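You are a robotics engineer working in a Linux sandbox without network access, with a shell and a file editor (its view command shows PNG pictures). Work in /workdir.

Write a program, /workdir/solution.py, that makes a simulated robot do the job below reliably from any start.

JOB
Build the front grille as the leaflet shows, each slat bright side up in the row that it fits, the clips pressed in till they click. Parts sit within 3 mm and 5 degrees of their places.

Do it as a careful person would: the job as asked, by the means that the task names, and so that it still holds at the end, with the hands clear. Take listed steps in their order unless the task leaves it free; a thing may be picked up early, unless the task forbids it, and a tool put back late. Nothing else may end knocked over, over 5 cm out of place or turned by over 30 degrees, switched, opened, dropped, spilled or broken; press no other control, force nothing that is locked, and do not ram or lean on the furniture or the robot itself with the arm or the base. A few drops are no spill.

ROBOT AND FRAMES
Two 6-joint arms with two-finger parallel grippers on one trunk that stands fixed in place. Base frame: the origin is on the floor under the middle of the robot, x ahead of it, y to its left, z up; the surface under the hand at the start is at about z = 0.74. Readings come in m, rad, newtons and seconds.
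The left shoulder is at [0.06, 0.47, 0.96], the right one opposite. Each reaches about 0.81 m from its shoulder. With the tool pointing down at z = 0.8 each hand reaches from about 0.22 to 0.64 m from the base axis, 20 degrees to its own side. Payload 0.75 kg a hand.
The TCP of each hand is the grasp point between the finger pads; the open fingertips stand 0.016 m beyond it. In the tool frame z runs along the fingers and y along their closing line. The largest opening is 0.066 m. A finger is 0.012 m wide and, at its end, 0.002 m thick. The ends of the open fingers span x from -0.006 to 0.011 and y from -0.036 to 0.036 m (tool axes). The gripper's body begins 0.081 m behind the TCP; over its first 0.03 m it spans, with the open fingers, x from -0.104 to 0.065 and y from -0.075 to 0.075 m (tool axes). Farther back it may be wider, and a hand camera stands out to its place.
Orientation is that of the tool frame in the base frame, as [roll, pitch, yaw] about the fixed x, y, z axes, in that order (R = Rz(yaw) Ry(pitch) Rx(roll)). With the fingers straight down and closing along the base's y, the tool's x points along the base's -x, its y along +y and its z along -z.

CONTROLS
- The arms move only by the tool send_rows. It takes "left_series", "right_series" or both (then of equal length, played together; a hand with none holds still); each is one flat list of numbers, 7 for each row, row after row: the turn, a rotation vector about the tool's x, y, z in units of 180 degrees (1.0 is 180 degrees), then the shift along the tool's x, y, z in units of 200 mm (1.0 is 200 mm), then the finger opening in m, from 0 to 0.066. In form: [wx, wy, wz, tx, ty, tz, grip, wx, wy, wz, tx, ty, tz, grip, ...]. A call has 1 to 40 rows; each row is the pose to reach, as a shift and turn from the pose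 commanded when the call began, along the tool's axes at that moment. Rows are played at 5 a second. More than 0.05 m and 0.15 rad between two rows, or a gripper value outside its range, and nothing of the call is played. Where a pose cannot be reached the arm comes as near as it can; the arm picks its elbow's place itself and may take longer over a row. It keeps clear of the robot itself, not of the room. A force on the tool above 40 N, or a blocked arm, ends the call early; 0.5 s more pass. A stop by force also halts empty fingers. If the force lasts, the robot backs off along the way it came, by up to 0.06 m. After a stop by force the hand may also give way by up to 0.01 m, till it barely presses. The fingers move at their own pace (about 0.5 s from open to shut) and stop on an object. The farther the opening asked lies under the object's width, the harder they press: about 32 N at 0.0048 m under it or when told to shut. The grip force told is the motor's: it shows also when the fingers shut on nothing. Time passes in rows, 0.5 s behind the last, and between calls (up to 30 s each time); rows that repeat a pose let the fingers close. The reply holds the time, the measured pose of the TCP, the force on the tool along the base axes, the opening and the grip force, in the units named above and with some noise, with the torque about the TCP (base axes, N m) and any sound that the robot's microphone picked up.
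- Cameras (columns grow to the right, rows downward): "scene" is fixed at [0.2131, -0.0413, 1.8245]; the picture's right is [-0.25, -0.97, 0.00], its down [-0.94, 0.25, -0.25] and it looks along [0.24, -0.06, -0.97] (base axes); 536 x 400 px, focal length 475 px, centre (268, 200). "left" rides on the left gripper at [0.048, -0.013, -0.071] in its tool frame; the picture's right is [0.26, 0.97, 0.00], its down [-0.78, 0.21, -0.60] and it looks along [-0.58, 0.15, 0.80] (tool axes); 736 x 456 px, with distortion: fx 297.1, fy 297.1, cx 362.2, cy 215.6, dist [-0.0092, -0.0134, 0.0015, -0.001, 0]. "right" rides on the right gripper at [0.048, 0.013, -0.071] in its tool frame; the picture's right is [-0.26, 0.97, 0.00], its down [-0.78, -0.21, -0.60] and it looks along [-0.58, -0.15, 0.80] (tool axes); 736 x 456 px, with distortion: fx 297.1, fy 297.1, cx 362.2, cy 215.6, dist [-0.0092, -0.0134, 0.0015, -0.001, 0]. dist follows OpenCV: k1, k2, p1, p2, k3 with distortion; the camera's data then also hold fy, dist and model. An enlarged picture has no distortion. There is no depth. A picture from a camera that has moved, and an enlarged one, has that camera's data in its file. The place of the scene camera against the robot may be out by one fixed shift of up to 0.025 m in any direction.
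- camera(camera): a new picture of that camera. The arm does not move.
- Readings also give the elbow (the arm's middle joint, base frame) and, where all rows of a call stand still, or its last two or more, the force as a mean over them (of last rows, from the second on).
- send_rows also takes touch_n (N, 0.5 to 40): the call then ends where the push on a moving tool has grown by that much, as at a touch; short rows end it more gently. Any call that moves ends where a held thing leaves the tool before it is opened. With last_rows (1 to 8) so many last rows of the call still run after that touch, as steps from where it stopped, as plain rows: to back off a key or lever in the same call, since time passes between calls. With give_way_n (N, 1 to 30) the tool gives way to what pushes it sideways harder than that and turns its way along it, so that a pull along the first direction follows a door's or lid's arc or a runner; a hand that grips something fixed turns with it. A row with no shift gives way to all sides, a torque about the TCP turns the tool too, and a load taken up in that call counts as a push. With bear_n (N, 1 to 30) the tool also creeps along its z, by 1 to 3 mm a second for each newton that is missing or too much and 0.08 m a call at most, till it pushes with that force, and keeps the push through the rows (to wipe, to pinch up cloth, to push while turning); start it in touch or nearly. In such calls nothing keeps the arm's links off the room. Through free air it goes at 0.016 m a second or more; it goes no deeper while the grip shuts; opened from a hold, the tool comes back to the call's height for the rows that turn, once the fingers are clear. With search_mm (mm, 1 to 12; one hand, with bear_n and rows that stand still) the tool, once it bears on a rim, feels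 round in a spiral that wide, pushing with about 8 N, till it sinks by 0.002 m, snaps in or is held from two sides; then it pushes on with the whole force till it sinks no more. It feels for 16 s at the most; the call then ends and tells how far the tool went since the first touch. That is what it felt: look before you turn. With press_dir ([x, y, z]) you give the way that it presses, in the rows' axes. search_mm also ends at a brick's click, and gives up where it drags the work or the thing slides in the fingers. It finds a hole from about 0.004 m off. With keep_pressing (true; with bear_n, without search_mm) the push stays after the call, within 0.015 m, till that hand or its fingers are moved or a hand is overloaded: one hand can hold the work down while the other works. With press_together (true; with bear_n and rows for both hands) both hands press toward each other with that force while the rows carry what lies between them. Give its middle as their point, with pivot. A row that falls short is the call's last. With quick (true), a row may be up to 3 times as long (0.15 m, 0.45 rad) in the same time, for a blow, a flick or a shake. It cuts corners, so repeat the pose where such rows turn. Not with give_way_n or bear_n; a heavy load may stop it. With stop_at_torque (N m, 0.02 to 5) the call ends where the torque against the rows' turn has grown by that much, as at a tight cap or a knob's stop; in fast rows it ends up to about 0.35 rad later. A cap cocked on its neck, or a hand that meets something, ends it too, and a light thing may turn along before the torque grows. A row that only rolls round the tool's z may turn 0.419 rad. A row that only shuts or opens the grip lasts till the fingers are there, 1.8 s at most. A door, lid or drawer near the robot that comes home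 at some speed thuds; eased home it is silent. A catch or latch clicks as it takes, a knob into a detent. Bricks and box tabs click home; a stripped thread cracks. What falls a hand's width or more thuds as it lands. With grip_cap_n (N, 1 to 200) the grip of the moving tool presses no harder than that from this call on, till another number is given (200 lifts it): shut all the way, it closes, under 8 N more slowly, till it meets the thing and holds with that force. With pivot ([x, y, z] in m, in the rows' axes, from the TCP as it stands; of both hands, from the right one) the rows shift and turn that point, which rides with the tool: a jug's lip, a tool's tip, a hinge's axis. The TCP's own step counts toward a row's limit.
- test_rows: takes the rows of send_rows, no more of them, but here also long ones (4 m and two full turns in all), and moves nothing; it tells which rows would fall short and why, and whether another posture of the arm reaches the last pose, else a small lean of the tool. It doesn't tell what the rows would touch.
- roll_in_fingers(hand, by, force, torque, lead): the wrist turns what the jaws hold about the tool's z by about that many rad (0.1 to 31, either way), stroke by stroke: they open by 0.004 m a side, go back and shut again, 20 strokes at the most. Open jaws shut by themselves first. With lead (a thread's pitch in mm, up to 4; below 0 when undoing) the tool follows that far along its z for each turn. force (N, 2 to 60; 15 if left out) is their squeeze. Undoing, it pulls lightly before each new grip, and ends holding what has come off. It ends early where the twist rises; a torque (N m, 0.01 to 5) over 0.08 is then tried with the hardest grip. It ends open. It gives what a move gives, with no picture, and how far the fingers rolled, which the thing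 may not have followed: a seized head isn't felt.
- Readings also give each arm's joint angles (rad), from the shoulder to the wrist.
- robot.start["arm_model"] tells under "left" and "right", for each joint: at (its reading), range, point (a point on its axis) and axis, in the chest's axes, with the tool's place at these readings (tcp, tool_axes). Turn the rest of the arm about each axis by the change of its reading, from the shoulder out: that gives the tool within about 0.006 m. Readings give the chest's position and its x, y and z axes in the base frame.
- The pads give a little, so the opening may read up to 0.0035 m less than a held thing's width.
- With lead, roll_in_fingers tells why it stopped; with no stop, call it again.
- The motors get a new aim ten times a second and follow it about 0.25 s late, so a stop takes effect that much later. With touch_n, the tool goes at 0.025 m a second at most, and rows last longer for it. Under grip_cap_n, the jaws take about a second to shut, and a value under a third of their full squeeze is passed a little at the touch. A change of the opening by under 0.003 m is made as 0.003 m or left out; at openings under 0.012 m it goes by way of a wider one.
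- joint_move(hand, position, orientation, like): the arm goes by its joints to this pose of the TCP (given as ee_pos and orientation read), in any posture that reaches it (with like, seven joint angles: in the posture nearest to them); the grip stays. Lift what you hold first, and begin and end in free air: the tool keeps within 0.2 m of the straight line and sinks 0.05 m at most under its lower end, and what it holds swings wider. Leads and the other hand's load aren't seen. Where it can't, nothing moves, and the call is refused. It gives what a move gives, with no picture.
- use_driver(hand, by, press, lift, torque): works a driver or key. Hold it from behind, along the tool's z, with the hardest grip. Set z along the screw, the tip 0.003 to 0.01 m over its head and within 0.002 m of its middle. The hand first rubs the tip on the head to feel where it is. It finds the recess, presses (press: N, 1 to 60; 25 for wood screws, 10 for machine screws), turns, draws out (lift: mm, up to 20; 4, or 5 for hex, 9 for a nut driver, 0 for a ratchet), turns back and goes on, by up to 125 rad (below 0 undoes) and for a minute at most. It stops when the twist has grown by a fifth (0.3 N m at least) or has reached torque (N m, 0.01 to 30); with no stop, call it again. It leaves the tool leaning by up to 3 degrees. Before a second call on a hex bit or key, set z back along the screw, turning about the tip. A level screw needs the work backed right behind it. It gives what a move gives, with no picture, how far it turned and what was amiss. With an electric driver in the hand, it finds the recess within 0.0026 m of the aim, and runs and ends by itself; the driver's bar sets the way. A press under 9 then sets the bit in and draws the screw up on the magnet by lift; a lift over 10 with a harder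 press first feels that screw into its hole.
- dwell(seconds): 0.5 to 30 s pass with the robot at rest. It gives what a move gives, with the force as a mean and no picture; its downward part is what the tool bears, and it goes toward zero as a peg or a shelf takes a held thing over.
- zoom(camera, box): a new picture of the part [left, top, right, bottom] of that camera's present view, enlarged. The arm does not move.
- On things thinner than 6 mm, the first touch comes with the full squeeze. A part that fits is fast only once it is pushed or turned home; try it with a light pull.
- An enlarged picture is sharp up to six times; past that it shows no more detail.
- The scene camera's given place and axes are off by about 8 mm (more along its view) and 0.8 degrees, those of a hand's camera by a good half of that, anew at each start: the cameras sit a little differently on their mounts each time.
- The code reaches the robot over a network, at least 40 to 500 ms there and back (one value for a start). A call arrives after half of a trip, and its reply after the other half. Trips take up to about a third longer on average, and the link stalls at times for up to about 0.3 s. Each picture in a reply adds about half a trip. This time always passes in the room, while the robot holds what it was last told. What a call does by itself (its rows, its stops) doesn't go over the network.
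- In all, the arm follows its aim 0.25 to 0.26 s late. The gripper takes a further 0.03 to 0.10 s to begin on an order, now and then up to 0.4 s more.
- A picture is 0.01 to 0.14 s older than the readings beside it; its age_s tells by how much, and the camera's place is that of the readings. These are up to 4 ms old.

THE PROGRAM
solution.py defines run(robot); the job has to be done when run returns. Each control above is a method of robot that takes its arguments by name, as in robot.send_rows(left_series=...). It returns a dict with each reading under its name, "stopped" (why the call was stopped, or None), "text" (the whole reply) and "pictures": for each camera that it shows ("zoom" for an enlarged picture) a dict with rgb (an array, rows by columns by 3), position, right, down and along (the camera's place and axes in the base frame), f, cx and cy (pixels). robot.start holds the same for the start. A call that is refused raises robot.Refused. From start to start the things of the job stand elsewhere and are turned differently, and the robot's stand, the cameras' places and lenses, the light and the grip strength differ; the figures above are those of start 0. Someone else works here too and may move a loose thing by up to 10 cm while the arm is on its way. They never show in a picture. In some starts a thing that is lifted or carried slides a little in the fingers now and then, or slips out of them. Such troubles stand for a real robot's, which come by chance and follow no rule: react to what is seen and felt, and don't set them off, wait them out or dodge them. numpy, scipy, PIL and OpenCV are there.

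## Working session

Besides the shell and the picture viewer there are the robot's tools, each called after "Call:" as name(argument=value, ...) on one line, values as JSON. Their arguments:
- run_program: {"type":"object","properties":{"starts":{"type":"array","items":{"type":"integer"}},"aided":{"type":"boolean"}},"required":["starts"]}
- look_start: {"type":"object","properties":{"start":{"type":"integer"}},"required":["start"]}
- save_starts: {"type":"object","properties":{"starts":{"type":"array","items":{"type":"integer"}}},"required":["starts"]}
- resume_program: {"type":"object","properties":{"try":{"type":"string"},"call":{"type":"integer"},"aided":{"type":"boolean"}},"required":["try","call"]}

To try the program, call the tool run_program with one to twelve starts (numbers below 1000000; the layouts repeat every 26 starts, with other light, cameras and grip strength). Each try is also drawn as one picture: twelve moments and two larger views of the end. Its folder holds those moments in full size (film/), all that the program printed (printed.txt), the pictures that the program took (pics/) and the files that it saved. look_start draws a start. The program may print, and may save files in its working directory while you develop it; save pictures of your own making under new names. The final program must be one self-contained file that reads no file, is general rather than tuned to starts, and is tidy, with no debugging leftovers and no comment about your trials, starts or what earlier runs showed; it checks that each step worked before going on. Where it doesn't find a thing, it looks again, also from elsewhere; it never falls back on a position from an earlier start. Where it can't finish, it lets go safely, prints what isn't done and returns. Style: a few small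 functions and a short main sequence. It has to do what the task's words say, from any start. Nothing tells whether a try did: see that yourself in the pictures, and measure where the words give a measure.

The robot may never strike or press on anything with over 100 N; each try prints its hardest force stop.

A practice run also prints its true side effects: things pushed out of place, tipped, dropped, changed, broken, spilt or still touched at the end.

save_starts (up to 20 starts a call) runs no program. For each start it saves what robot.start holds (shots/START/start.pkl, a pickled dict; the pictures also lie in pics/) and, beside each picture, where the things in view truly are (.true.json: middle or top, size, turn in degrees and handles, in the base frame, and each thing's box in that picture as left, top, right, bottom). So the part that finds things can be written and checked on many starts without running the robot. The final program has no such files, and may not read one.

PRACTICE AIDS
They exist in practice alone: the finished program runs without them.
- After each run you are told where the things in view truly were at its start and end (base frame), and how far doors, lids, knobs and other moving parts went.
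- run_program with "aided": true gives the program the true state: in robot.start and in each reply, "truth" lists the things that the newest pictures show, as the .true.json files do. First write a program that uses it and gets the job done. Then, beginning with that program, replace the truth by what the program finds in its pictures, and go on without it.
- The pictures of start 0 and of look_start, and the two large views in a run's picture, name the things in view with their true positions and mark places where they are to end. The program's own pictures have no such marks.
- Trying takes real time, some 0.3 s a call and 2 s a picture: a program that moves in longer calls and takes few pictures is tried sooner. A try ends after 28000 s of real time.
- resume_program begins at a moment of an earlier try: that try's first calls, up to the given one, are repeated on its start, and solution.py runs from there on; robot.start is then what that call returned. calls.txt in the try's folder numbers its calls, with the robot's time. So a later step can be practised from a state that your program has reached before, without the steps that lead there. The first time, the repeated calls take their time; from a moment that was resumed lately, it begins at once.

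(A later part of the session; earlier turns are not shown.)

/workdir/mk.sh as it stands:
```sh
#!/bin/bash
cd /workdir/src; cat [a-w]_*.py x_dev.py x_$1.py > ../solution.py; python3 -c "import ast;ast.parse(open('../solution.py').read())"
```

```bash
cd /workdir && cat src/h_hands.py src/i_job.py src/x_dev.py src/x_full.py src/x_clips.py src/x_res.py
```

```text
# ---------------------------------------------------------------- handling parts

def close_on(arm, part, tool, grasp, slack=0.004):
    """Shuts the fingers for a grasp meant for the pose tool; the pads centre the part, the rest stays."""
    for force in (5, 200) if part.is_clip else (200,):
        arm.set_grip(0, grip_cap_n=force)
        LOG('grip', force, mm(arm.width), arm.reply[arm.side + '_finger_force'], arm.reply['t'])
    held = inv(grasp.pose)
    shift = step_to(held, inv(arm.tool()) @ tool @ held)
    LOG('closed', arm.side, mm(arm.width), mm(grasp.width), mm(shift))
    if arm.width < SHUT or abs(arm.width - grasp.width) > slack:
        arm.set_grip(min(OPEN, max(arm.width, grasp.width) + 0.008))
        return False
    arm.load, arm.grasp = part, grasp._replace(pose=inv(stepped(held, shift * [1, 0, 1, 0, 1, 0])))
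    return True


def let_go(arm):
    arm.load = None
    arm.set_grip(max(arm.width, arm.grasp.width) + 0.009)


def check_grip(arm):
    if arm.width < SHUT:
        arm.load = None
        raise Trouble("the part slipped out of the fingers")


def lifts_stand(bench, arm):
    """Whether the hand's camera sees the clip stand elsewhere than in its place on the table."""
    if "stand" not in bench.things:
        return False
    view = arm.look().without(bench.things["stand"][1], STAND_SOLIDS, 10)
    yellow = cv2.erode(np.uint8((yellowness(view) > 0.55) & (view.light > 30)), np.ones((3, 3)))
    LOG('stand', round(100 * yellow.mean(), 2))
    return yellow.mean() > 0.012


def approach(bench, arm, tool):
    """Brings the empty hand, open, to where its camera sees what the pose tool is meant for."""
    q = arm.solve(raised(tool, 0.04) @ pose(-0.05 * Z), LEEWAY / 2)
    return bench.look_from(arm, arm.solve(raised(tool, LIFT), LEEWAY) if q is None else q)


def grasp_part(part, take):
    """Comes down on the part and shuts the fingers; tells whether they hold it."""
    take.arm.set_grip(take.opening)
    miss = take.arm.close_in(lambda: take.tool, -0.028 * Z)
    return miss < 0.007 and close_on(take.arm, part, take.tool, take.grasp, 0.03 if part.is_clip else 0.004)


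def pick(bench, part, T, take):
    arm, tool = take.arm, take.tool
    OUT.setdefault('confirm', []).append((len(arm.robot.log) + 3, part.body.solids, T, T))
    if not shows(approach(bench, arm, tool), T, part.body.solids[:1] if part.is_clip else part.body.solids):
        raise Trouble("the part is no longer where it was seen")
    OUT['confirm'][-1] = (len(arm.robot.log), part.body.solids, T, T)
    held = grasp_part(part, take)
    arm.slide(raised(tool, LIFT), 0.008)
    if not held:
        raise Trouble("the fingers did not get hold of the part")
    check_grip(arm)
    if part.is_clip and lifts_stand(bench, arm):
        arm.slide(tool, 0.005)
        let_go(arm)
        arm.slide(raised(tool, LIFT), 0.008)
        raise Trouble("the stand came up with the clip")
    return arm


def inspect_clip(bench, arm):
    """Makes known how the clip lies in the fingers."""
    if not -0.002 < arm.width - arm.grasp.width < 0:
        raise Trouble("the clip is askew in the fingers")
    for view in itertools.islice(bench.side_views(arm), 3):
        check_grip(arm)
        OUT.setdefault('side', []).append((len(arm.robot.log), arm.tool(), arm.width, inv(arm.grasp.pose)))
        held = measure_held(view, arm.tool(), inv(arm.grasp.pose))
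        if held is not None:
            arm.grasp = arm.grasp._replace(pose=inv(held))
            return
    raise Trouble("the clip is not to be seen in the fingers")


def hand_over(bench, giver, hold):
    def target():
        giver.take(taker.reply)
        return giver.tool() @ inv(giving) @ taking

    part, taker, (giving, taking) = giver.load, hold.arm, hold.tool
    bench.park(taker)
    bench.travel(giver, giver.solve(giving))
    giver.rest()
    check_grip(giver)
    taker.set_grip(hold.grasp.width + 0.012)
    bench.travel(taker, taker.solve(target() @ pose(-0.06 * Z), LEEWAY))
    held = taker.close_in(target, 0.022 * taking[:3, 2]) < 0.004 and close_on(taker, part, target(), hold.grasp)
    leaver = giver if held else taker
    if held:
        let_go(giver)
    leaver.slide(leaver.tool(leaver.goal) @ pose(-0.05 * Z), 0.008)
    bench.park(leaver)
    if not held:
        raise Trouble("the other hand did not get hold of the part")
    return taker


def lower(arm, tool):
    """Lowers the held part, swaying it past the edges, till it is blocked; returns what is missing."""
    part, trace = arm.load, []
    corners = itertools.cycle(rectangle(*part.sway) @ (tool @ inv(arm.grasp.pose))[:3, :2].T)
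    missing = step_to(tool, arm.tool())[:3]
    for height in np.arange(part.entry + 0.001, -0.006, -0.002):
        lag = missing[2] - height
        sway = (missing[2] > part.entry / 4) * (lag > 0.0045 if part.is_clip else np.clip(lag / 0.006, 1, 1.5))
        aim = pose(sway * next(corners) + height * Z) @ tool
        if arm.solve(aim, LEEWAY) is not None:
            arm.slide(aim, 0.003)
        check_grip(arm)
        missing = step_to(tool, arm.tool())[:3]
        trace.append('%.1f,%.1f,%.1f' % tuple(mm(missing @ OUT['frame'][:3, :3] - part.is_clip * height * Z)))
        if missing[2] - height > (0.012 if not part.is_clip else 0.009 if missing[2] > part.entry / 4 else 0.004):
            break
    LOG('low', mm(missing[2]), *trace)
    return missing


def insert(bench, arm, tool):
    """Lowers the held part into its place and lets go, unless it is a clip that misses its hole."""
    bench.travel(arm, arm.solve(raised(tool, LIFT), LEEWAY))
    check_grip(arm)
    arm.settle(raised(tool, arm.load.entry + 0.006), tool)
    missing = lower(arm, tool)
    if not arm.load.is_clip or missing[2] < 0.011 and norm(missing[:2]) < 0.006:
        arm.slide(raised(tool, max(0, missing[2] - 0.003)))
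        let_go(arm)
    arm.slide(raised(tool, LIFT), 0.008)


def set_down(bench, arm):
    """Lays what the hand holds, as flat as it can, on the barest spot of the table that it reaches."""
    def lowered(tool):
        return raised(tool, TABLE + 0.001 - min(apply(T, body.points)[:, 2].min() for body, T in carried(arm, tool)))

    def cost(tool):
        under = bench.scene.sample(taken, bench.scene.project(apply(tool @ held, arm.load.body.points))[None])
        return 20 * np.nan_to_num(under, nan=1).mean() + norm(tool[:2, 3] - [0.46, 0.6 * arm.shoulder[1]])

    things, held = bench.obstacles() + [(Body(bench.grille), bench.frame)], inv(arm.grasp.pose)
    taken = sum(cv2.dilate(greyness(bench.scene), np.ones((size, size))) > 0.5 for size in (9, 25)).astype(np.float32)
    spots = grid([0.36, -0.64], [0.62, 0.66], 0, 0.04).reshape(-1, 3)
    flat = min((lowered(DOWN @ turned(Y, lean)) for lean in range(-39, 40, 3)),
               key=lambda tool: apply(tool @ held, arm.load.body.middle)[2] + 0.01 * tool[2, 2])
    for tool in sorted((pose(spot) @ turned(Z, yaw) @ flat for spot in spots for yaw in range(0, 360, 15)), key=cost):
        above = arm.solve(raised(tool, LIFT))
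        if above is not None and arm.solve(tool) is not None and gaps(carried(arm, tool), things).min() > 0.03:
            bench.travel(arm, above)
            arm.slide(tool, 0.008)
            let_go(arm)
            arm.slide(raised(tool, LIFT), 0.008)
            return
    raise Trouble("there is no spot to lay the part on")


def press(bench, T):
    """Presses the head of the clip at T with shut fingertips till it clicks or bears the greatest force."""
    hold = min(holds(bench.arms, shut_fingertips(), T, [], [0]), key=lambda hold: hold.cost, default=None)
    if hold is None:
        raise Trouble("the clip is out of reach")
    arm, tool, clicks, steer = hold.arm, hold.tool, bench.clicks(), 0 * Z
    bench.park(bench.other(arm))
    bench.travel(arm, arm.solve(raised(tool, LIFT)))
    arm.set_grip(0)
    arm.settle(raised(tool, 0.022), tool)
    for depth in np.arange(0.002, 0.06, 0.004):
        aim = pose(steer - depth * Z) @ tool
        if arm.solve(aim, LEEWAY) is None:
            break
        arm.slide(aim, 0.004)
        drift, force = apply(arm.tool(), TIP) - apply(tool, TIP), arm.reply[arm.side + "_wrist_force"]
        if bench.clicks() > clicks or arm.lost or norm(force) > 37 or norm(drift) > 0.0085:
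            break
        steer = steer - 1.5 * (drift - drift.clip(-0.001, 0.001)) * [1, 1, 0]
    LOG('press', mm(depth), mm(drift), force, mm(steer[:2]), tool[:3, 2].round(1), bench.clicks() - clicks)
    arm.slide(raised(tool, LIFT), 0.008)
# ---------------------------------------------------------------- the job

TRIES = 8
DECK = 0.024
TAPS = np.insert([[0, 0], [0, 0], *circle(0.0022, 5), *circle(0.004, 7)], 2, 0, axis=1)
GRILLE = Body([prism(FRAME_OUTLINE, 0, FRAME_HEIGHT), prism(SURROUND_OUTER, 0, 0.036)])
EASY = 8.5
HOLES = [[0.1517, 0.085], [-0.1517, 0.085], [0.1143, -0.085], [-0.1143, -0.085]]


def move_part(bench, part, T, things, targets, chance):
    """Takes the part at T to whichever target is the easiest; returns that target's index."""
    def puts(arms, held=None):
        return [put for target in targets for put in holds(arms, part, target, fixed + things[:1], [0.009], held=held)]

    fixed = bench.obstacles()
    takes = [take._replace(cost=2.5 * take.cost + chance()) for take in takes_of(bench.arms, part, T, fixed + things)]
    if not takes:
        raise Trouble("the part lies where no hand can take it")
    ends = puts(bench.arms)
    take = (plan(bench, part, takes, ends) or sorted(takes, key=lambda take: take.cost))[0]
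    arm = pick(bench, part, T, eased(part, T, take, fixed + things) if part.is_clip else take)
    taps = iter(TAPS)
    for _ in TAPS:
        if part.is_clip:
            inspect_clip(bench, arm)
        chain = plan(bench, part, [Hold(arm, arm.grasp, arm.tool(), None, 0)], ends + puts([arm], arm.grasp))
        if not chain:
            break
        if len(chain) > 2:
            arm = hand_over(bench, arm, chain[1])
            continue
        insert(bench, arm, pose(next(taps)) @ chain[1].tool)
        if not arm.load:
            return np.argmin([norm((target - chain[1].tool)[:3, 3]) for target in targets])
    raise Trouble("the part does not get into its place")


def slat_guesses(bench, length):
    for view in bench.sightings():
        score, surround = spot_surround(bench.scene)
        view = view.without(surround, SURROUND_SOLIDS, 6) if score > 0.45 else view
        yield from (T for T, _ in sorted(spot_slats(view), key=lambda slat: abs(slat[1] - length)))


def look_at_bar(bench, guess, again=True):
    """Views centred on the bar at the guess, and the poses of that bar and of those beside it."""
    views = bench.look_across(guess, 0.25, SLAT_GAZES)
    if not views:
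        return [], []
    bars = spot_slats(views[0].without(bench.frame, bench.grille, 1), guess[:2, 3] + [[-0.25], [0.25]])
    aside = [(abs(apply(inv(guess), T[:3, 3])[1]), T) for T, _ in bars]
    bar = next((T for distance, T in aside if distance < 0.015), guess)
    if again and norm((bar - guess)[:2, 3]) > 0.02:
        return look_at_bar(bench, bar, False)
    return views, [bar] + [T for distance, T in aside if distance < 0.06 and T is not bar]


def find_slat(bench, length):
    """The pose and length of the slat of this length, and the other slats near it."""
    for guess in slat_guesses(bench, length):
        views, bars = look_at_bar(bench, guess)
        slats = [measure_slat(views, T) or (raised(T, -0.004), 0.3) for T in bars]
        for T, found in slats:
            if found == length:
                return T, length, [(slat_part(other).body, S) for S, other in slats if norm((S - T)[:3, 3]) > 0.008]
    raise Trouble("the slat is nowhere to be seen")


def slat_seat(bench, row):
    return bench.frame @ pose([0, 0.054 - 0.027 * row, 0.016])


def fit_slat(bench, row, chance):
    """Sets the slat into its row; one of another length that lies there is taken out instead."""
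    T, length, neighbours = bench.stray or find_slat(bench, SLAT_LENGTHS[row])
    floor = Body([prism(FRAME_OUTLINE, 0, 0.008)]), bench.frame
    seats = [slat_seat(bench, row)] if length == SLAT_LENGTHS[row] else []
    move_part(bench, slat_part(length), T, [floor] + neighbours, seats, chance)


def slat_sits(bench, row):
    """Whether the right slat lies in this row, bright side up and with both ends down."""
    views = bench.look_across(slat_seat(bench, row), 0.27, SLAT_GAZES)
    bench.measure_frame(views)
    seat, ends = slat_seat(bench, row), np.outer([-0.15, 0.15], X) + 0.007 * Z
    T, length = measure_slat(views, raised(seat, 0.012)) or (None, None)
    LOG('SEATED', length and mm(step_to(np.eye(4), inv(seat) @ T)))
    bench.stray = length and (T, length, [])
    return length == SLAT_LENGTHS[row] and norm(apply(T, ends) - apply(seat, ends), axis=1).max() < 0.006


def measure_surround(bench, guess, on_frame):
    """The surround's pose near the guess; None if it is not there."""
    views = bench.look_across(guess, 0.27, WIDE_GAZES)
    if views:
        T, share = fit_outline(guess, views, surround_edges, lambda view: -view.light if on_frame else view.warmth,
                               [0.01, 0.01, 0.004, 0.02, 0.02, 0.05], (14, 6, 3, 3))
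        LOG('surround', round(share, 2), mm(step_to(guess, T)))
        return T if share > 0.55 else None


def find_surround(bench):
    if bench.stray is not None:
        return bench.stray
    for view in bench.sightings():
        score, guess = spot_surround(view)
        T = measure_surround(bench, guess, False) if score > 0.3 else None
        if T is not None:
            return T
    raise Trouble("the surround is nowhere to be seen")


def fit_surround(bench, chance):
    T = find_surround(bench)
    deck = Body([prism(FRAME_OUTLINE, 0, DECK)]), bench.frame
    move_part(bench, surround_part(), T, [deck], [raised(bench.frame, DECK)], chance)


def surround_sits(bench):
    """Whether the surround lies flat on the deck; if so, the frame's place is taken from it."""
    T, bench.stray = measure_surround(bench, raised(bench.frame, DECK), True), None
    if T is None:
        return False
    heights = apply(T, prism(SURROUND_OUTER, 0, 0))[:, 2] - TABLE - DECK
    LOG('SEATED', mm(heights[:4]))
    if -0.007 < heights.min() and heights.max() < 0.0035:
        bench.frame = pose([*T[:2, 3], TABLE], yaw_of(T) * Z)
        return True
    if heights.mean() > 0:
        bench.stray = T
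    return False


def around_clip(bench, T, clips):
    return [(GRILLE, bench.frame)] + [(clip_part().body, S) for S in clips if S is not T]


def hardness(bench, T, clips, shift=0 * Z):
    """The cost of the easiest take of the clip at T, were it shifted along with the stand."""
    things = [(body, pose(shift * (name == "stand")) @ S) for name, (body, S) in bench.things.items()]
    takes = takes_of(bench.arms, clip_part(), pose(shift) @ T, things + around_clip(bench, T, clips))
    return min((take.cost for take in takes), default=40)


def find_clips(bench, chance):
    """The loose clips that are seen till an easy one turns up, the easiest first, and whether that one is easy."""
    found, visited = [], []
    for view in bench.sightings():
        for place, _ in sorted(spot_clips(view), key=lambda spot: 6 * (spot[0][0] < 0.33) + 4 * spot[1] + chance()):
            if any(norm(place - other) < 0.025 for other in visited):
                continue
            visited.append(place)
            views = bench.look_around(np.r_[place[:2], TABLE + 0.015])
            clips = views and measure_clips([view.without(bench.frame, bench.grille, 1) for view in views], place)
            if clips:
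                bench.measure_stand(views)
            found += [(hardness(bench, T, clips), T) for T in clips if all(norm((T - S)[:3, 3]) > 0.008 for _, S in found)]
            LOG('hardness', [round(float(cost), 1) for cost, _ in found])
            if any(cost < EASY for cost, _ in found):
                break
        if found:
            found.sort(key=lambda clip: clip[0] + chance() / 3)
            return [T for _, T in found], found[0][0] < EASY
    raise Trouble("no clip is to be seen")


def stand_hold(bench, shift):
    """The best hold on a post by which the stand can be slid that far; None if there is none."""
    part, (body, T) = stand_part(), bench.things["stand"]
    things = [thing for thing in bench.obstacles() if thing[0] is not body] + [(GRILLE, bench.frame)]
    starts, ends = (holds(bench.arms, part, S, things, [0.012]) for S in (T, pose(shift) @ T))
    pairs = [(a.cost + b.cost, a) for a in starts for b in ends if a.arm is b.arm and a.grasp is b.grasp]
    return min(pairs, key=lambda pair: pair[0], default=(0, None))[1]


def helpful_shift(bench, clips):
    """The free shift of the stand that makes the clips on it easiest to take; None if none helps."""
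    (stand, T), clip = bench.things["stand"], clip_part().body
    riders = [S for S in clips if gap(clip, S, stand, T) < 0.006]
    things = [thing for thing in bench.obstacles() if thing[0] is not stand] + [(GRILLE, bench.frame)]
    things += [(clip, S) for S in clips if gap(clip, S, stand, T) >= 0.006]
    options = [(sum(hardness(bench, S, []) for S in riders) - 2, None)]
    for shift in map(np.array, itertools.product((0, -0.03, -0.06), (-0.18, -0.1, 0.1, 0.18), [0])):
        way = [(stand, pose(share * shift) @ T) for share in (0.25, 0.5, 0.75, 1)]
        if riders and gaps(way, things).min() > 0.012:
            options.append((sum(hardness(bench, S, [], shift) for S in riders) + 10 * norm(shift), shift))
    options.sort(key=lambda option: option[0])
    LOG('shifts', *['%.1f %s' % (cost, shift if shift is None else mm(shift[:2])) for cost, shift in options[:4]], [round(float(o[0]) + 2, 1) for o in options if o[1] is None])
    return next(shift for _, shift in options if shift is None or stand_hold(bench, shift))


def slide_stand(bench, shift):
    take = stand_hold(bench, shift)
    if take is None:
        raise Trouble("the stand is out of reach")
    approach(bench, take.arm, take.tool)
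    if grasp_part(stand_part(), take):
        try:
            take.arm.slide(pose(shift) @ take.tool, 0.003)
        finally:
            let_go(take.arm)
    take.arm.slide(raised(take.arm.tool(), LIFT), 0.008)


def stand_offset(bench):
    """How far the stand is from where it stood before it was drawn near."""
    bench.note_things(bench.overview())
    if "stand" not in bench.things:
        raise Trouble("the stand is not to be seen")
    bench.measure_stand(bench.look_around(bench.things["stand"][1][:3, 3] + 0.02 * Z, 2))
    return bench.things["stand"][1][:3, 3] - bench.stand_home


def clip_seat(bench, hole, height):
    return bench.frame @ pose([*hole, DECK + SURROUND_HEIGHT + height])


def fit_clip(bench, holes, chance):
    """Sets a clip into one of the open holes, or first draws its stand near."""
    if not surround_sits(bench) and len(holes) == len(HOLES):
        return fit_surround(bench, chance)
    clips, easy = find_clips(bench, chance)
    if not easy and "stand" in bench.things and bench.stand_home is None:
        shift = helpful_shift(bench, clips)
        if shift is not None:
            bench.stand_home = bench.things["stand"][1][:3, 3]
            return slide_stand(bench, shift)
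    seats = [clip_seat(bench, hole, 0.004) for hole in holes]
    index = move_part(bench, clip_part(), clips[0], around_clip(bench, clips[0], clips), seats, chance)
    holes.insert(0, holes.pop(index))


def has_clip(bench, hole):
    """Whether a clip's dark head covers the hole."""
    def light(view, points):
        return view.sample(view.light, view.project(apply(seat, np.insert(points, 2, 0, axis=1)))[None])

    seat, head, rail = clip_seat(bench, hole, 0.002), circle(0.0065), circle(0.004) - [0.028 * np.sign(hole[0]), 0]
    views = bench.look_across(seat, 0.2, [np.eye(4)])
    LOG('head', [round(float(np.percentile(light(view, head), 70) / np.median(light(view, rail))), 2) for view in views])
    return any(np.percentile(light(view, head), 70) < 0.7 * np.median(light(view, rail)) for view in views)


def clip_sits(bench, holes, clicks):
    """Whether a clip stands in one of the open holes; if so, it is pressed till there is one more click."""
    for _ in range(4):
        surround_sits(bench)
        hole = next((hole for hole in holes if has_clip(bench, hole)), None)
        if hole is None:
            return False
        if bench.clicks() == clicks:
            press(bench, clip_seat(bench, hole, 0.0022))
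        if bench.clicks() > clicks:
            break
    holes.remove(hole)
    return True


def tried(action, *arguments):
    """The action's result; None if it ran into trouble."""
    try:
        return action(*arguments)
    except Trouble as trouble:
        LOG('TROUBLE', trouble)


def free_hand(bench, arm):
    """Raises the hand if it is low, and lays down what it still holds."""
    arm.rest()
    if arm.tool()[2, 3] < TABLE + 0.06:
        arm.slide(raised(arm.tool(), 0.05), 0.008)
    if arm.load and arm.width > SHUT:
        set_down(bench, arm)
    arm.load = None


def attempt(bench, name, work, done):
    """Repeats a step, with more and more chance in its plan, till it is seen to be done."""
    rng = np.random.default_rng(0)
    bench.earlier = bench.stray = None
    for count in range(TRIES):
        LOG('=====', name, count)
        tried(work, lambda: rng.uniform(0, 3 * count))
        for arm in bench.arms:
            tried(free_hand, bench, arm)
            if arm.load:
                free_hand(bench, arm)
        if tried(done):
            return
    raise Trouble(f"{name} is not in place")


def fit_clips(bench):
    bench.grille += [prism(SURROUND_OUTER, 0, 0.04)] + [prism(circle(0.009) + hole, 0, 0.051) for hole in HOLES]
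    holes = list(HOLES)
    for count in range(1, 5):
        clicks = bench.clicks()
        attempt(bench, f"clip {count}", lambda chance: fit_clip(bench, holes, chance), lambda: clip_sits(bench, holes, clicks))
    if bench.stand_home is not None:
        attempt(bench, "the stand", lambda _: slide_stand(bench, -stand_offset(bench)), lambda: norm(stand_offset(bench)) < 0.02)
    if bench.clicks() < 4:
        raise Trouble(f"only {bench.clicks()} clips have clicked")


def build(robot):
    bench = Bench(robot)
    bench.set_up()
    SAVE(bench)
    for row in range(5):
        attempt(bench, f"slat {row + 1}", lambda chance: fit_slat(bench, row, chance), lambda: slat_sits(bench, row))
    attempt(bench, "the surround", lambda chance: fit_surround(bench, chance), lambda: surround_sits(bench))
    fit_clips(bench)
    bench.park(*bench.arms)
import pickle
np.set_printoptions(precision=4, suppress=True, linewidth=200)
class Tap:
    def __init__(s, robot): s.robot, s.start, s.log = robot, robot.start, []; s.Refused = robot.Refused; s.truth = robot.start.get('truth'); _tap[:] = [s]; globals()['_log_file'] = 'log.txt'
    def __getattr__(s, name):
        def call(**kw):
            r = getattr(s.robot, name)(**kw)
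            s.log.append((name, kw, {k: v for k, v in r.items() if k != 'pictures'})); s.pictures = r.get('pictures')
            if r.get('stopped'): LOG('STOP', name, r['stopped'])
            if r.get('truth'): s.truth = r['truth']
            return r
        return call
def tool(p, yaw=0, lean=0, leandir=0):
    a = np.radians(leandir)
    return pose(p, np.radians(lean) * np.array([np.sin(a), -np.cos(a), 0])) @ turned(Z, yaw) @ DOWN
def park(arm):
    s = np.sign(arm.shoulder[1]); return np.array([s * 1.07, -0.1, 1.6, 0, 1.5, 0])
def slim(v):
    d = dict(v.__dict__); d.pop('rgb'); d.pop('light'); d.pop('warmth'); return d
LOGS = []
def LOG(*a):
    LOGS.append(' '.join(str(x) for x in a))
    if _log_file: open(_log_file, 'a').write('%s %s\n' % (len(_tap[0].log) if _tap else '', LOGS[-1]))
_log_file = None; _tap = []
def mm(x): return (np.asarray(x) * 1000).round(1)
OUT = {}
def SAVE(b): OUT['cal'] = {a.side: dict(base=a.base, offsets=a.offsets, mount=a.mount, tip=a.tip) for a in b.arms}; OUT['frame'] = b.frame; OUT['scene'] = b.scene_pose; OUT['given'] = {a.side: a.given_mount for a in b.arms}; OUT['shape'] = b.robot.start['pictures']['scene']['rgb'].shape
def truth(b, name):
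    return [t for t in b.robot.truth or [] if name in t['name']]
def PEEK(arm):
    arm.look(); n = 'clip' if arm.load.body.radius < 0.05 else 'surround' if len(arm.load.twins) == 1 else 'grille slat'
    OUT.setdefault('peeks', []).append((len(arm.robot.log), arm.side, arm.tool(), arm.held, n, arm.robot.truth))
def run(robot):
    robot = Tap(robot)
    try: build(robot)
    except Trouble as t: print('NOT DONE', t)
    except Exception:
        import traceback; t = traceback.format_exc(); LOG(t); print(t[-250:])
    finally:
        OUT['log'] = robot.log; pickle.dump(OUT, open('out.pkl', 'wb'))
def build(robot):
    bench = Bench(robot)
    bench.set_up()
    SAVE(bench)
    attempt(bench, "the surround", lambda chance: fit_surround(bench, chance), lambda: surround_sits(bench))
    fit_clips(bench)
    bench.park(*bench.arms)
def run(robot):
    robot = Tap(robot)
    try: build(robot)
    except Trouble as t: print('NOT DONE', t)
    except Exception:
        import traceback; t = traceback.format_exc(); LOG(t); print(t[-250:])
    finally:
        OUT['log'] = robot.log; pickle.dump(OUT, open('out.pkl', 'wb'))
def restore(robot):
    r = robot.send_rows(left_series=[0, 0, 0, 0, 0, 0, robot.start['left_grip_width']]) if 'left_ee_pos' in robot.start else robot.dwell(seconds=0.5)
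    st = dict(r); st['pictures'] = {'scene': dict(rgb=np.zeros(ST['shape']))}
    for side in ('left', 'right'):
        T = pose(r[side + '_ee_pos'], Rotation.from_euler('xyz', r[side + '_orientation']).as_rotvec()) @ ST['given'][side]
        st['pictures'][side] = dict(position=T[:3, 3], right=T[:3, 0], down=T[:3, 1], along=T[:3, 2])
    robot.start = st
    b = Bench.__new__(Bench); b.robot, b.things, b.frame, b.scene_pose = robot, {}, ST['frame'], ST['scene']
    b.grille = [prism(FRAME_OUTLINE, 0, FRAME_HEIGHT)]; b.scene = b.earlier = b.stray = b.stand_home = None
    b.arms = [Arm(robot, s) for s in ('left', 'right')]
    for a in b.arms:
        a.__dict__.update(ST['cal'][a.side]); a.jump(a.q)
    SAVE(b)
    return b
def run(robot):
    robot = Tap(robot)
    try: go(restore(robot))
    except Trouble as t: print('NOT DONE', t)
    except Exception:
        import traceback; t = traceback.format_exc(); LOG(t); print(t[-250:])
    finally:
        OUT['log'] = robot.log; pickle.dump(OUT, open('out.pkl', 'wb'))
```

```bash
cd /workdir && ./mk.sh full && python3 -c "import solution" && cat dev/sm.py dev/lg.sh dev/mkres.py && ls dev && ls runs | tail -5
```

```text
# sm.py run [starts]: short summary of full runs
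import sys,glob,re,pickle,os
n=int(sys.argv[1]); dirs=sorted(glob.glob('/workdir/runs/%03d_start*'%n),key=lambda d:int(d.split('start')[1]))
for d in dirs:
    s=int(d.split('start')[1])
    if sys.argv[2:] and str(s) not in sys.argv[2:]: continue
    out=[]
    for l in open(d+'/log.txt'):
        w=l.split(None,1)
        if len(w)<2: continue
        if w[1].startswith('====='):
            m=w[1].split(); out.append('| %s%s@%s'%(m[1][0]+m[2][0] if m[1]!='the' else 'S',"'"*int(m[-1]),w[0]))
        elif w[1].startswith('TROUBLE'): out.append('T(%s)'%w[1][8:45].strip())
        elif w[1].startswith('STOP'): out.append('STOP(%s)'%re.sub(r'.*?\): ','',w[1])[:32].strip())
        elif w[1].startswith('frame moved'): out.append('FRAME MOVED')
        elif w[1].startswith('shifts'): out.append('SHIFT(%s)'%re.sub(r' +',' ',w[1][7:27]))
        elif w[1].startswith('cannot'): out.append('nolook')
        elif w[1].startswith('plan'): out.append('p%.0f/%d'%(float(w[1].split()[1]),w[1].count(';')-2))
        elif w[1].startswith('press'): out.append('click' if w[1].strip().endswith('1') else 'NOCLICK')
        elif 'Error' in l: out.append(l.strip())
    print(s,s%26,' '.join(out)); print('   ',open(d+'/printed.txt').read().strip()[-200:])
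#!/bin/bash
# lg.sh run start [pattern of lines to drop] [from call] [to call]
grep -v '^ \|^$' /workdir/runs/$(printf %03d $1)_start$2/log.txt | awk -v a=${4:-0} -v b=${5:-99999} '$1>=a && $1<=b' | grep -Ev " (${3:-zzz})" | tr -s ' ' | sed 's/\[ /[/g; s/ \]/]/g' | cut -c1-230
# mkres.py run start exp : builds solution.py for resume_program
import sys,base64,zlib,subprocess
from lib import *
n,s,exp=int(sys.argv[1]),int(sys.argv[2]),sys.argv[3]
o=ld(n,s,'out.pkl'); st={k:o[k] for k in('cal','frame','scene')}
if 'given' in o: st['given']=o['given']; st['shape']=o['shape']
else:
    p=pickle.load(open(f'/workdir/shots/{s}/start.pkl','rb')); st['shape']=p['pictures']['scene']['rgb'].shape
    f=Fake(s); f.start=p; st['given']={x:Arm(f,x).given_mount for x in('left','right')}
blob=base64.b64encode(zlib.compress(pickle.dumps(st))).decode()
src=''.join(open(f).read() for f in sorted(glob.glob('/workdir/src/[a-w]_*.py')))+open('/workdir/src/x_dev.py').read()
src+=f'\nimport base64,zlib\nST=pickle.loads(zlib.decompress(base64.b64decode("{blob}")))\n'+open('/workdir/src/x_res.py').read()+open(f'/workdir/src/x_{exp}.py').read()
compile(src,'s','exec'); open('/workdir/solution.py','w').write(src)
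aims.py
base0.py
c1.py
c2.py
c3.py
c4.py
c5.py
c6.py
c7.py
cal.pkl
cal2.pkl
cal3.pkl
cam0.py
d32.pkl
e1.py
e2.py
e3.py
e4.py
e5.py
e6.py
e7.py
e8.py
e9.py
ed.py
fing0.py
h1.py
h2.py
hard0.pkl
hard1.pkl
kin0.py
kin1.py
kin2.py
lat0.py
lg.sh
lib.py
loc0.py
m1.py
m10.py
m11.py
m12.py
m13.py
m14.py
m15.py
m16.py
m17.py
m18.py
m19.py
m2.py
m20.py
m21.py
m22.py
m23.py
m24.py
m25.py
m26.py
m27.py
m28.py
m29.py
m3.py
m30.py
m31.py
m32.py
m33.py
m34.py
m35.py
m4.py
m5.py
m6.py
m7.py
m8.py
m9.py
mkres.py
p1.py
p2.py
p3.py
p4.py
p5.py
p6.py
q1.py
q10.py
q11.py
q2.py
q3.py
q4.py
q5.py
q6.py
q7.py
q8.py
q9.py
r1.py
r2.py
r3.py
r4.py
r5.py
real.py
s0.py
s1.py
s10.py
s2.py
s3.py
s4.py
s5.py
s6.py
s7.py
s8.py
s9.py
sm.py
t1.py
t2.py
t3.py
u.py
v1.py
v2.py
046_start118
046_start120
046_start122
046_start124
046_start129
```

Call:
run_program(starts=[120,124,118,129,116,122], aided=true)

```text
start 120: the program ran to its end; ended at 2128 s after 1053 calls; force stops 0; side effects: none; picture: runs/047_start120/film.png
truly, at the start (base frame, m): grille frame middle [0.448, -0.169, 0.755], turned -92.0 degrees; shortest grille slat middle [0.437, 0.116, 0.76], turned -2.0 degrees; short grille slat middle [0.481, 0.297, 0.748], turned 7.0 degrees; medium grille slat middle [0.436, 0.076, 0.76], turned -2.0 degrees; long grille slat middle [0.439, 0.156, 0.76], turned -2.0 degrees; longest grille slat middle [0.44, 0.196, 0.76], turned -2.0 degrees; grille surround middle [0.498, -0.497, 0.747], turned 178.0 degrees; push clip middle [0.609, -0.032, 0.747], turned -141.0 degrees; push clip middle [0.633, -0.188, 0.752], turned -177.0 degrees; push clip middle [0.616, -0.265, 0.766], turned -103.0 degrees; push clip middle [0.604, -0.319, 0.766], turned -103.0 degrees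; slat rest middle [0.439, 0.156, 0.746], turned -2.0 degrees; clip stand middle [0.623, -0.238, 0.757], turned -103.0 degrees
truly, at the end (base frame, m): grille frame middle [0.447, -0.17, 0.755], turned -92.0 degrees; shortest grille slat middle [0.392, -0.169, 0.756], turned 88.0 degrees; short grille slat middle [0.419, -0.17, 0.756], turned 88.0 degrees; medium grille slat middle [0.447, -0.169, 0.756], turned -92.0 degrees; long grille slat middle [0.473, -0.171, 0.756], turned -92.0 degrees; longest grille slat middle [0.501, -0.172, 0.756], turned 88.0 degrees; grille surround middle [0.447, -0.17, 0.772], turned -92.0 degrees; push clip middle [0.358, -0.282, 0.771], turned 117.0 degrees; push clip middle [0.536, -0.021, 0.771], turned -23.0 degrees; push clip middle [0.365, -0.053, 0.771], turned -73.0 degrees

start 124: the program ran to its end; ended at 2102 s after 918 calls; force stops 0; side effects: none; picture: runs/047_start124/film.png
truly, at the start (base frame, m): grille frame middle [0.416, -0.095, 0.755], turned -88.0 degrees; shortest grille slat middle [0.444, 0.191, 0.76], turned -12.0 degrees; short grille slat middle [0.537, 0.348, 0.748], turned 15.0 degrees; medium grille slat middle [0.436, 0.152, 0.76], turned -12.0 degrees; long grille slat middle [0.452, 0.231, 0.76], turned -12.0 degrees; longest grille slat middle [0.461, 0.27, 0.76], turned -12.0 degrees; grille surround middle [0.545, -0.483, 0.747], turned 156.0 degrees; push clip middle [0.602, 0.044, 0.747], turned 148.0 degrees; push clip middle [0.646, -0.113, 0.752], turned 76.0 degrees; push clip middle [0.616, -0.201, 0.752], turned 48.0 degrees; push clip middle [0.619, -0.253, 0.766], turned -103.0 degrees; slat rest middle [0.452, 0.231, 0.746], turned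 -12.0 degrees; clip stand middle [0.638, -0.172, 0.757], turned -103.0 degrees
truly, at the end (base frame, m): grille frame middle [0.42, -0.101, 0.755], turned -87.0 degrees; shortest grille slat middle [0.366, -0.103, 0.756], turned -87.0 degrees; short grille slat middle [0.393, -0.102, 0.756], turned -87.0 degrees; medium grille slat middle [0.42, -0.1, 0.756], turned -87.0 degrees; long grille slat middle [0.447, -0.099, 0.756], turned -87.0 degrees; longest grille slat middle [0.474, -0.099, 0.756], turned 93.0 degrees; grille surround middle [0.421, -0.101, 0.772], turned -87.0 degrees; push clip middle [0.341, -0.219, 0.771], turned 147.0 degrees; push clip middle [0.498, 0.055, 0.771], turned -35.0 degrees; push clip middle [0.513, -0.248, 0.771], turned -132.0 degrees; push clip middle [0.33, 0.009, 0.771], turned -53.0 degrees

start 118: the program ran to its end; ended at 1836 s after 863 calls; force stops 0; side effects: none; picture: runs/047_start118/film.png
truly, at the start (base frame, m): grille frame middle [0.401, -0.049, 0.755], turned -85.0 degrees; shortest grille slat middle [0.461, 0.257, 0.76], turned 1.0 degrees; short grille slat middle [0.484, 0.445, 0.748], turned -19.0 degrees; medium grille slat middle [0.476, 0.215, 0.76], turned -176.0 degrees; long grille slat middle [0.46, 0.297, 0.76], turned 1.0 degrees; longest grille slat middle [0.536, 0.328, 0.76], turned 179.0 degrees; grille surround middle [0.381, -0.495, 0.747], turned 74.0 degrees; push clip middle [0.592, 0.118, 0.747], turned 68.0 degrees; push clip middle [0.583, -0.041, 0.752], turned -175.0 degrees; push clip middle [0.638, -0.118, 0.752], turned 93.0 degrees; push clip middle [0.646, -0.165, 0.766], turned -66.0 degrees; slat rest middle [0.46, 0.297, 0.746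], turned 1.0 degrees; clip stand middle [0.612, -0.09, 0.757], turned -66.0 degrees
truly, at the end (base frame, m): grille frame middle [0.404, -0.057, 0.755], turned -84.0 degrees; shortest grille slat middle [0.35, -0.062, 0.756], turned -84.0 degrees; short grille slat middle [0.377, -0.059, 0.756], turned -84.0 degrees; medium grille slat middle [0.404, -0.056, 0.756], turned -84.0 degrees; long grille slat middle [0.43, -0.053, 0.756], turned 96.0 degrees; longest grille slat middle [0.457, -0.051, 0.756], turned 96.0 degrees; grille surround middle [0.404, -0.057, 0.772], turned -84.0 degrees; push clip middle [0.504, -0.199, 0.771], turned -85.0 degrees; push clip middle [0.473, 0.103, 0.771], turned 45.0 degrees; push clip middle [0.331, -0.179, 0.771], turned -82.0 degrees; push clip middle [0.308, 0.049, 0.771], turned -30.0 degrees

start 129: the program ran to its end; ended at 2107 s after 1001 calls; force stops 0; side effects: none; picture: runs/047_start129/film.png
truly, at the start (base frame, m): grille frame middle [0.415, 0.0, 0.755], turned -95.0 degrees; shortest grille slat middle [0.451, 0.328, 0.76], turned -7.0 degrees; short grille slat middle [0.465, 0.447, 0.76], turned -7.0 degrees; medium grille slat middle [0.446, 0.288, 0.76], turned -7.0 degrees; long grille slat middle [0.456, 0.367, 0.76], turned -7.0 degrees; longest grille slat middle [0.46, 0.407, 0.76], turned -7.0 degrees; grille surround middle [0.541, -0.427, 0.747], turned 168.0 degrees; push clip middle [0.543, 0.104, 0.747], turned -71.0 degrees; push clip middle [0.584, 0.035, 0.752], turned 20.0 degrees; push clip middle [0.58, -0.063, 0.766], turned -85.0 degrees; push clip middle [0.599, -0.195, 0.747], turned 76.0 degrees; clip stand middle [0.578, -0.035, 0.757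], turned -85.0 degrees
truly, at the end (base frame, m): grille frame middle [0.413, 0.001, 0.755], turned -95.0 degrees; shortest grille slat middle [0.359, 0.006, 0.756], turned -95.0 degrees; short grille slat middle [0.386, 0.003, 0.756], turned -95.0 degrees; medium grille slat middle [0.413, 0.0, 0.756], turned -95.0 degrees; long grille slat middle [0.44, -0.001, 0.756], turned -95.0 degrees; longest grille slat middle [0.467, -0.003, 0.756], turned 85.0 degrees; grille surround middle [0.413, 0.0, 0.772], turned -95.0 degrees; push clip middle [0.485, -0.158, 0.771], turned -39.0 degrees; push clip middle [0.51, 0.145, 0.771], turned 178.0 degrees

start 116: the program ran to its end; ended at 2280 s after 1117 calls; force stops 0; side effects: none; picture: runs/047_start116/film.png
truly, at the start (base frame, m): grille frame middle [0.383, -0.077, 0.755], turned -92.0 degrees; shortest grille slat middle [0.511, 0.201, 0.76], turned 7.0 degrees; short grille slat middle [0.442, 0.444, 0.748], turned 179.0 degrees; medium grille slat middle [0.516, 0.161, 0.76], turned 7.0 degrees; long grille slat middle [0.506, 0.24, 0.76], turned 7.0 degrees; longest grille slat middle [0.501, 0.28, 0.76], turned 7.0 degrees; grille surround middle [0.507, -0.501, 0.747], turned -150.0 degrees; push clip middle [0.6, 0.049, 0.747], turned -29.0 degrees; push clip middle [0.577, -0.047, 0.752], turned 54.0 degrees; push clip middle [0.612, -0.109, 0.766], turned -60.0 degrees; push clip middle [0.64, -0.156, 0.766], turned -60.0 degrees; slat rest middle [0.506, 0.24, 0.746], turned 7.0 degrees; clip stand middle [0.599, -0.085, 0.757], turned -60.0 degrees
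truly, at the end (base frame, m): grille frame middle [0.383, -0.077, 0.755], turned -92.0 degrees; shortest grille slat middle [0.329, -0.074, 0.756], turned -92.0 degrees; short grille slat middle [0.357, -0.076, 0.756], turned -92.0 degrees; medium grille slat middle [0.383, -0.077, 0.756], turned -92.0 degrees; long grille slat middle [0.41, -0.078, 0.756], turned -93.0 degrees; longest grille slat middle [0.437, -0.079, 0.756], turned -92.0 degrees; grille surround middle [0.383, -0.077, 0.772], turned -92.0 degrees; push clip middle [0.475, 0.071, 0.771], turned 72.0 degrees; push clip middle [0.294, -0.188, 0.771], turned 13.0 degrees; push clip middle [0.462, -0.232, 0.771], turned -62.0 degrees; push clip middle [0.303, 0.041, 0.771], turned -38.0 degrees

start 122: the program ran to its end; ended at 1870 s after 906 calls; force stops 1, the hardest at 40 N; side effects: none; picture: runs/047_start122/film.png
truly, at the start (base frame, m): grille frame middle [0.398, 0.045, 0.755], turned -88.0 degrees; shortest grille slat middle [0.433, 0.332, 0.76], turned 7.0 degrees; short grille slat middle [0.418, 0.451, 0.76], turned 7.0 degrees; medium grille slat middle [0.531, 0.276, 0.745], turned -175.0 degrees; long grille slat middle [0.428, 0.372, 0.76], turned 7.0 degrees; longest grille slat middle [0.423, 0.411, 0.76], turned 7.0 degrees; grille surround middle [0.479, -0.412, 0.747], turned -10.0 degrees; push clip middle [0.572, 0.075, 0.752], turned -23.0 degrees; push clip middle [0.573, 0.038, 0.766], turned -78.0 degrees; push clip middle [0.585, 0.004, 0.752], turned -153.0 degrees; push clip middle [0.595, -0.07, 0.766], turned -78.0 degrees; slat rest middle [0.428, 0.372, 0.746], turned 7.0 degrees; clip stand middle [0.578, 0.011, 0.757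], turned -78.0 degrees
truly, at the end (base frame, m): grille frame middle [0.401, 0.046, 0.755], turned -89.0 degrees; shortest grille slat middle [0.347, 0.045, 0.756], turned -89.0 degrees; short grille slat middle [0.373, 0.046, 0.756], turned -89.0 degrees; medium grille slat middle [0.401, 0.045, 0.756], turned -89.0 degrees; long grille slat middle [0.427, 0.046, 0.756], turned -89.0 degrees; longest grille slat middle [0.454, 0.047, 0.756], turned -89.0 degrees; grille surround middle [0.401, 0.046, 0.772], turned -89.0 degrees; push clip middle [0.313, 0.158, 0.771], turned 141.0 degrees; push clip middle [0.318, -0.071, 0.771], turned -128.0 degrees; push clip middle [0.482, 0.199, 0.771], turned 140.0 degrees; push clip middle [0.489, -0.104, 0.771], turned -77.0 degrees
```

```bash
cd /workdir && python3 dev/sm.py 47 && cp -r src old/src_047
```

```text
116 12 | s1@89 p11/0 p7/0 | s2@141 p9/0 p3/0 | s3@192 p6/0 p17/1 p4/0 | s4@270 p5/0 p3/0 | s5@321 p3/0 p2/0 | S@372 p0/0 p0/0 | c1@416 p10/0 T(the stand came up with the clip) | c1'@480 p12/0 p1/0 click | c2@561 p10/0 T(the stand came up with the clip) | c2'@622 p9/0 p2/0 click | c3@726 p10/0 T(the stand came up with the clip) | c3'@782 p11/0 p1/0 click | c4@868 SHIFT(8.0 [ -30. -100.] 8.) | c4'@927 p40/1 T(the fingers did not get hold of the p) | c4''@977 p38/1 p11/1 p2/0 click | S@1074
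    
118 14 | s1@89 p9/0 p5/0 | s2@141 p6/0 p3/0 | s3@192 p5/0 p4/0 | s4@243 p3/0 p4/0 | s5@294 p3/0 p2/0 | S@345 p1/0 p0/0 | c1@389 p10/0 p1/0 click | c2@472 p21/1 p10/1 p0/0 click | c3@578 p27/1 p8/1 p0/0 click | c4@681 SHIFT(11.0 [ 0. -180.] 1) | c4'@727 p41/1 p12/1 p4/0 click | S@824
    
120 16 | s1@89 p19/1 p18/1 p6/0 | s2@152 p19/1 p17/1 p18/2 p8/1 p2/0 | s3@240 p19/1 p17/1 p8/0 | s4@302 p19/1 p18/1 p8/0 | s5@369 p19/1 p17/1 p7/0 | S@431 p0/0 p0/0 | c1@480 p5/0 STOP(the held thing left the tool; th) T(the fingers did not get hold of the p) | c1'@544 p8/0 p0/0 click | c2@640 p6/0 p0/0 click | c3@725 SHIFT(7.8 [ -30. -180.] 7.) | c3'@784 p25/1 p10/1 p2/0 click | c4@889 p53/2 p19/2 p8/1 p0/0 click | S@1014
    
122 18 | s1@89 p2/0 p2/0 | s2@139 p1/0 p0/0 | s3@188 p14/1 p11/1 p2/0 | s4@257 p0/0 p0/0 | s5@306 p0/0 p0/0 | S@355 p1/0 p1/0 | c1@400 p11/0 p1/0 click | c2@486 p11/0 p1/0 click | c3@581 SHIFT(19.2 [ 0. -180.] 2) | c3'@646 p34/1 p8/1 p0/0 click | c4@753 p44/1 STOP(the force on the tool passed its) p8/1 p0/0 click | S@851
    
124 20 | s1@90 p19/1 p17/1 p6/0 | s2@153 p11/0 p5/0 | s3@204 p10/0 p4/0 | s4@256 p8/0 p5/0 | s5@312 p6/0 p4/0 | S@368 p0/0 p0/0 | c1@417 p6/0 p0/0 click | c2@498 p20/0 p4/0 click | c3@585 p25/1 p8/1 p0/0 click | c4@681 SHIFT(13.6 [ -60. -180.] 1) | c4'@747 p38/1 p8/1 p0/0 click | S@879
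    
129 25 | s1@89 p6/0 p4/0 | s2@188 p3/0 p3/0 | s3@237 p2/0 p2/0 | s4@287 p1/0 p0/0 | s5@337 p0/0 p0/0 | S@386 p0/0 p0/0 | c1@437 p11/0 p1/0 click | c2@524 p7/0 p1/0 click | c3@619 p27/1 p11/1 p1/0 click | c4@748 SHIFT(11.3 [ 0. 180.] 11.) | c4'@834 p36/0 p5/0 click | S@961
    
```

```bash
cd /workdir && for n in 37 38 39 40 41 42 43 44 45 46 47; do for d in runs/0${n}_start*; do [ -f $d/log.txt ] && awk -v d=$d '/=====/{step=$3" "$4" "$5} /left the tool|slipped/{print d, step, $0}' $d/log.txt | cut -c1-170; done; done; ls -d runs/0{37,38,39,40,41,42,43,44,45,46,47}_start* | wc -l
```

```text
runs/037_start49 clip 2 0 905 STOP send_rows stopped in row 16 (right hand): the held thing left the tool; the commanded pose is now the measured one
runs/037_start49 clip 2 0 905 TROUBLE the right arm was stopped: stopped in row 16 (right hand): the held thing left the tool; the commanded pose is now the measured one
runs/037_start49 clip 2 1 997 STOP send_rows stopped in row 14 (left hand): the held thing left the tool; the commanded pose is now the measured one
runs/037_start49 clip 2 1 997 TROUBLE the left arm was stopped: stopped in row 14 (left hand): the held thing left the tool; the commanded pose is now the measured one
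runs/037_start51 clip 1 0 413 STOP send_rows stopped in row 6 (right hand): the held thing left the tool; the commanded pose is now the measured one
runs/037_start51 clip 1 0 413 TROUBLE the right arm was stopped: stopped in row 6 (right hand): the held thing left the tool; the commanded pose is now the measured one
runs/037_start51 clip 1 1 446 STOP send_rows stopped in row 12 (left hand): the held thing left the tool; the commanded pose is now the measured one
runs/041_start124 clip 2 0 237 STOP send_rows stopped in row 19 (right hand): the held thing left the tool; the commanded pose is now the measured one
runs/041_start124 clip 2 0 237 TROUBLE the right arm was stopped: stopped in row 19 (right hand): the held thing left the tool; the commanded pose is now the measured one
runs/041_start124 clip 3 3 493 STOP send_rows stopped in row 14 (right hand): the held thing left the tool; the commanded pose is now the measured one
runs/041_start124 clip 3 3 493 TROUBLE the right arm was stopped: stopped in row 14 (right hand): the held thing left the tool; the commanded pose is now the measured one
runs/045_start120 clip 3 1 735 STOP send_rows stopped in row 2 (right hand): the held thing left the tool; the commanded pose is now the measured one
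runs/047_start120 clip 1 0 521 STOP send_rows stopped in row 2 (right hand): the held thing left the tool; the commanded pose is now the measured one
45ls: cannot access 'runs/038_start*': No such file or directory
ls: cannot access 'runs/039_start*': No such file or directory
ls: cannot access 'runs/040_start*': No such file or directory
```

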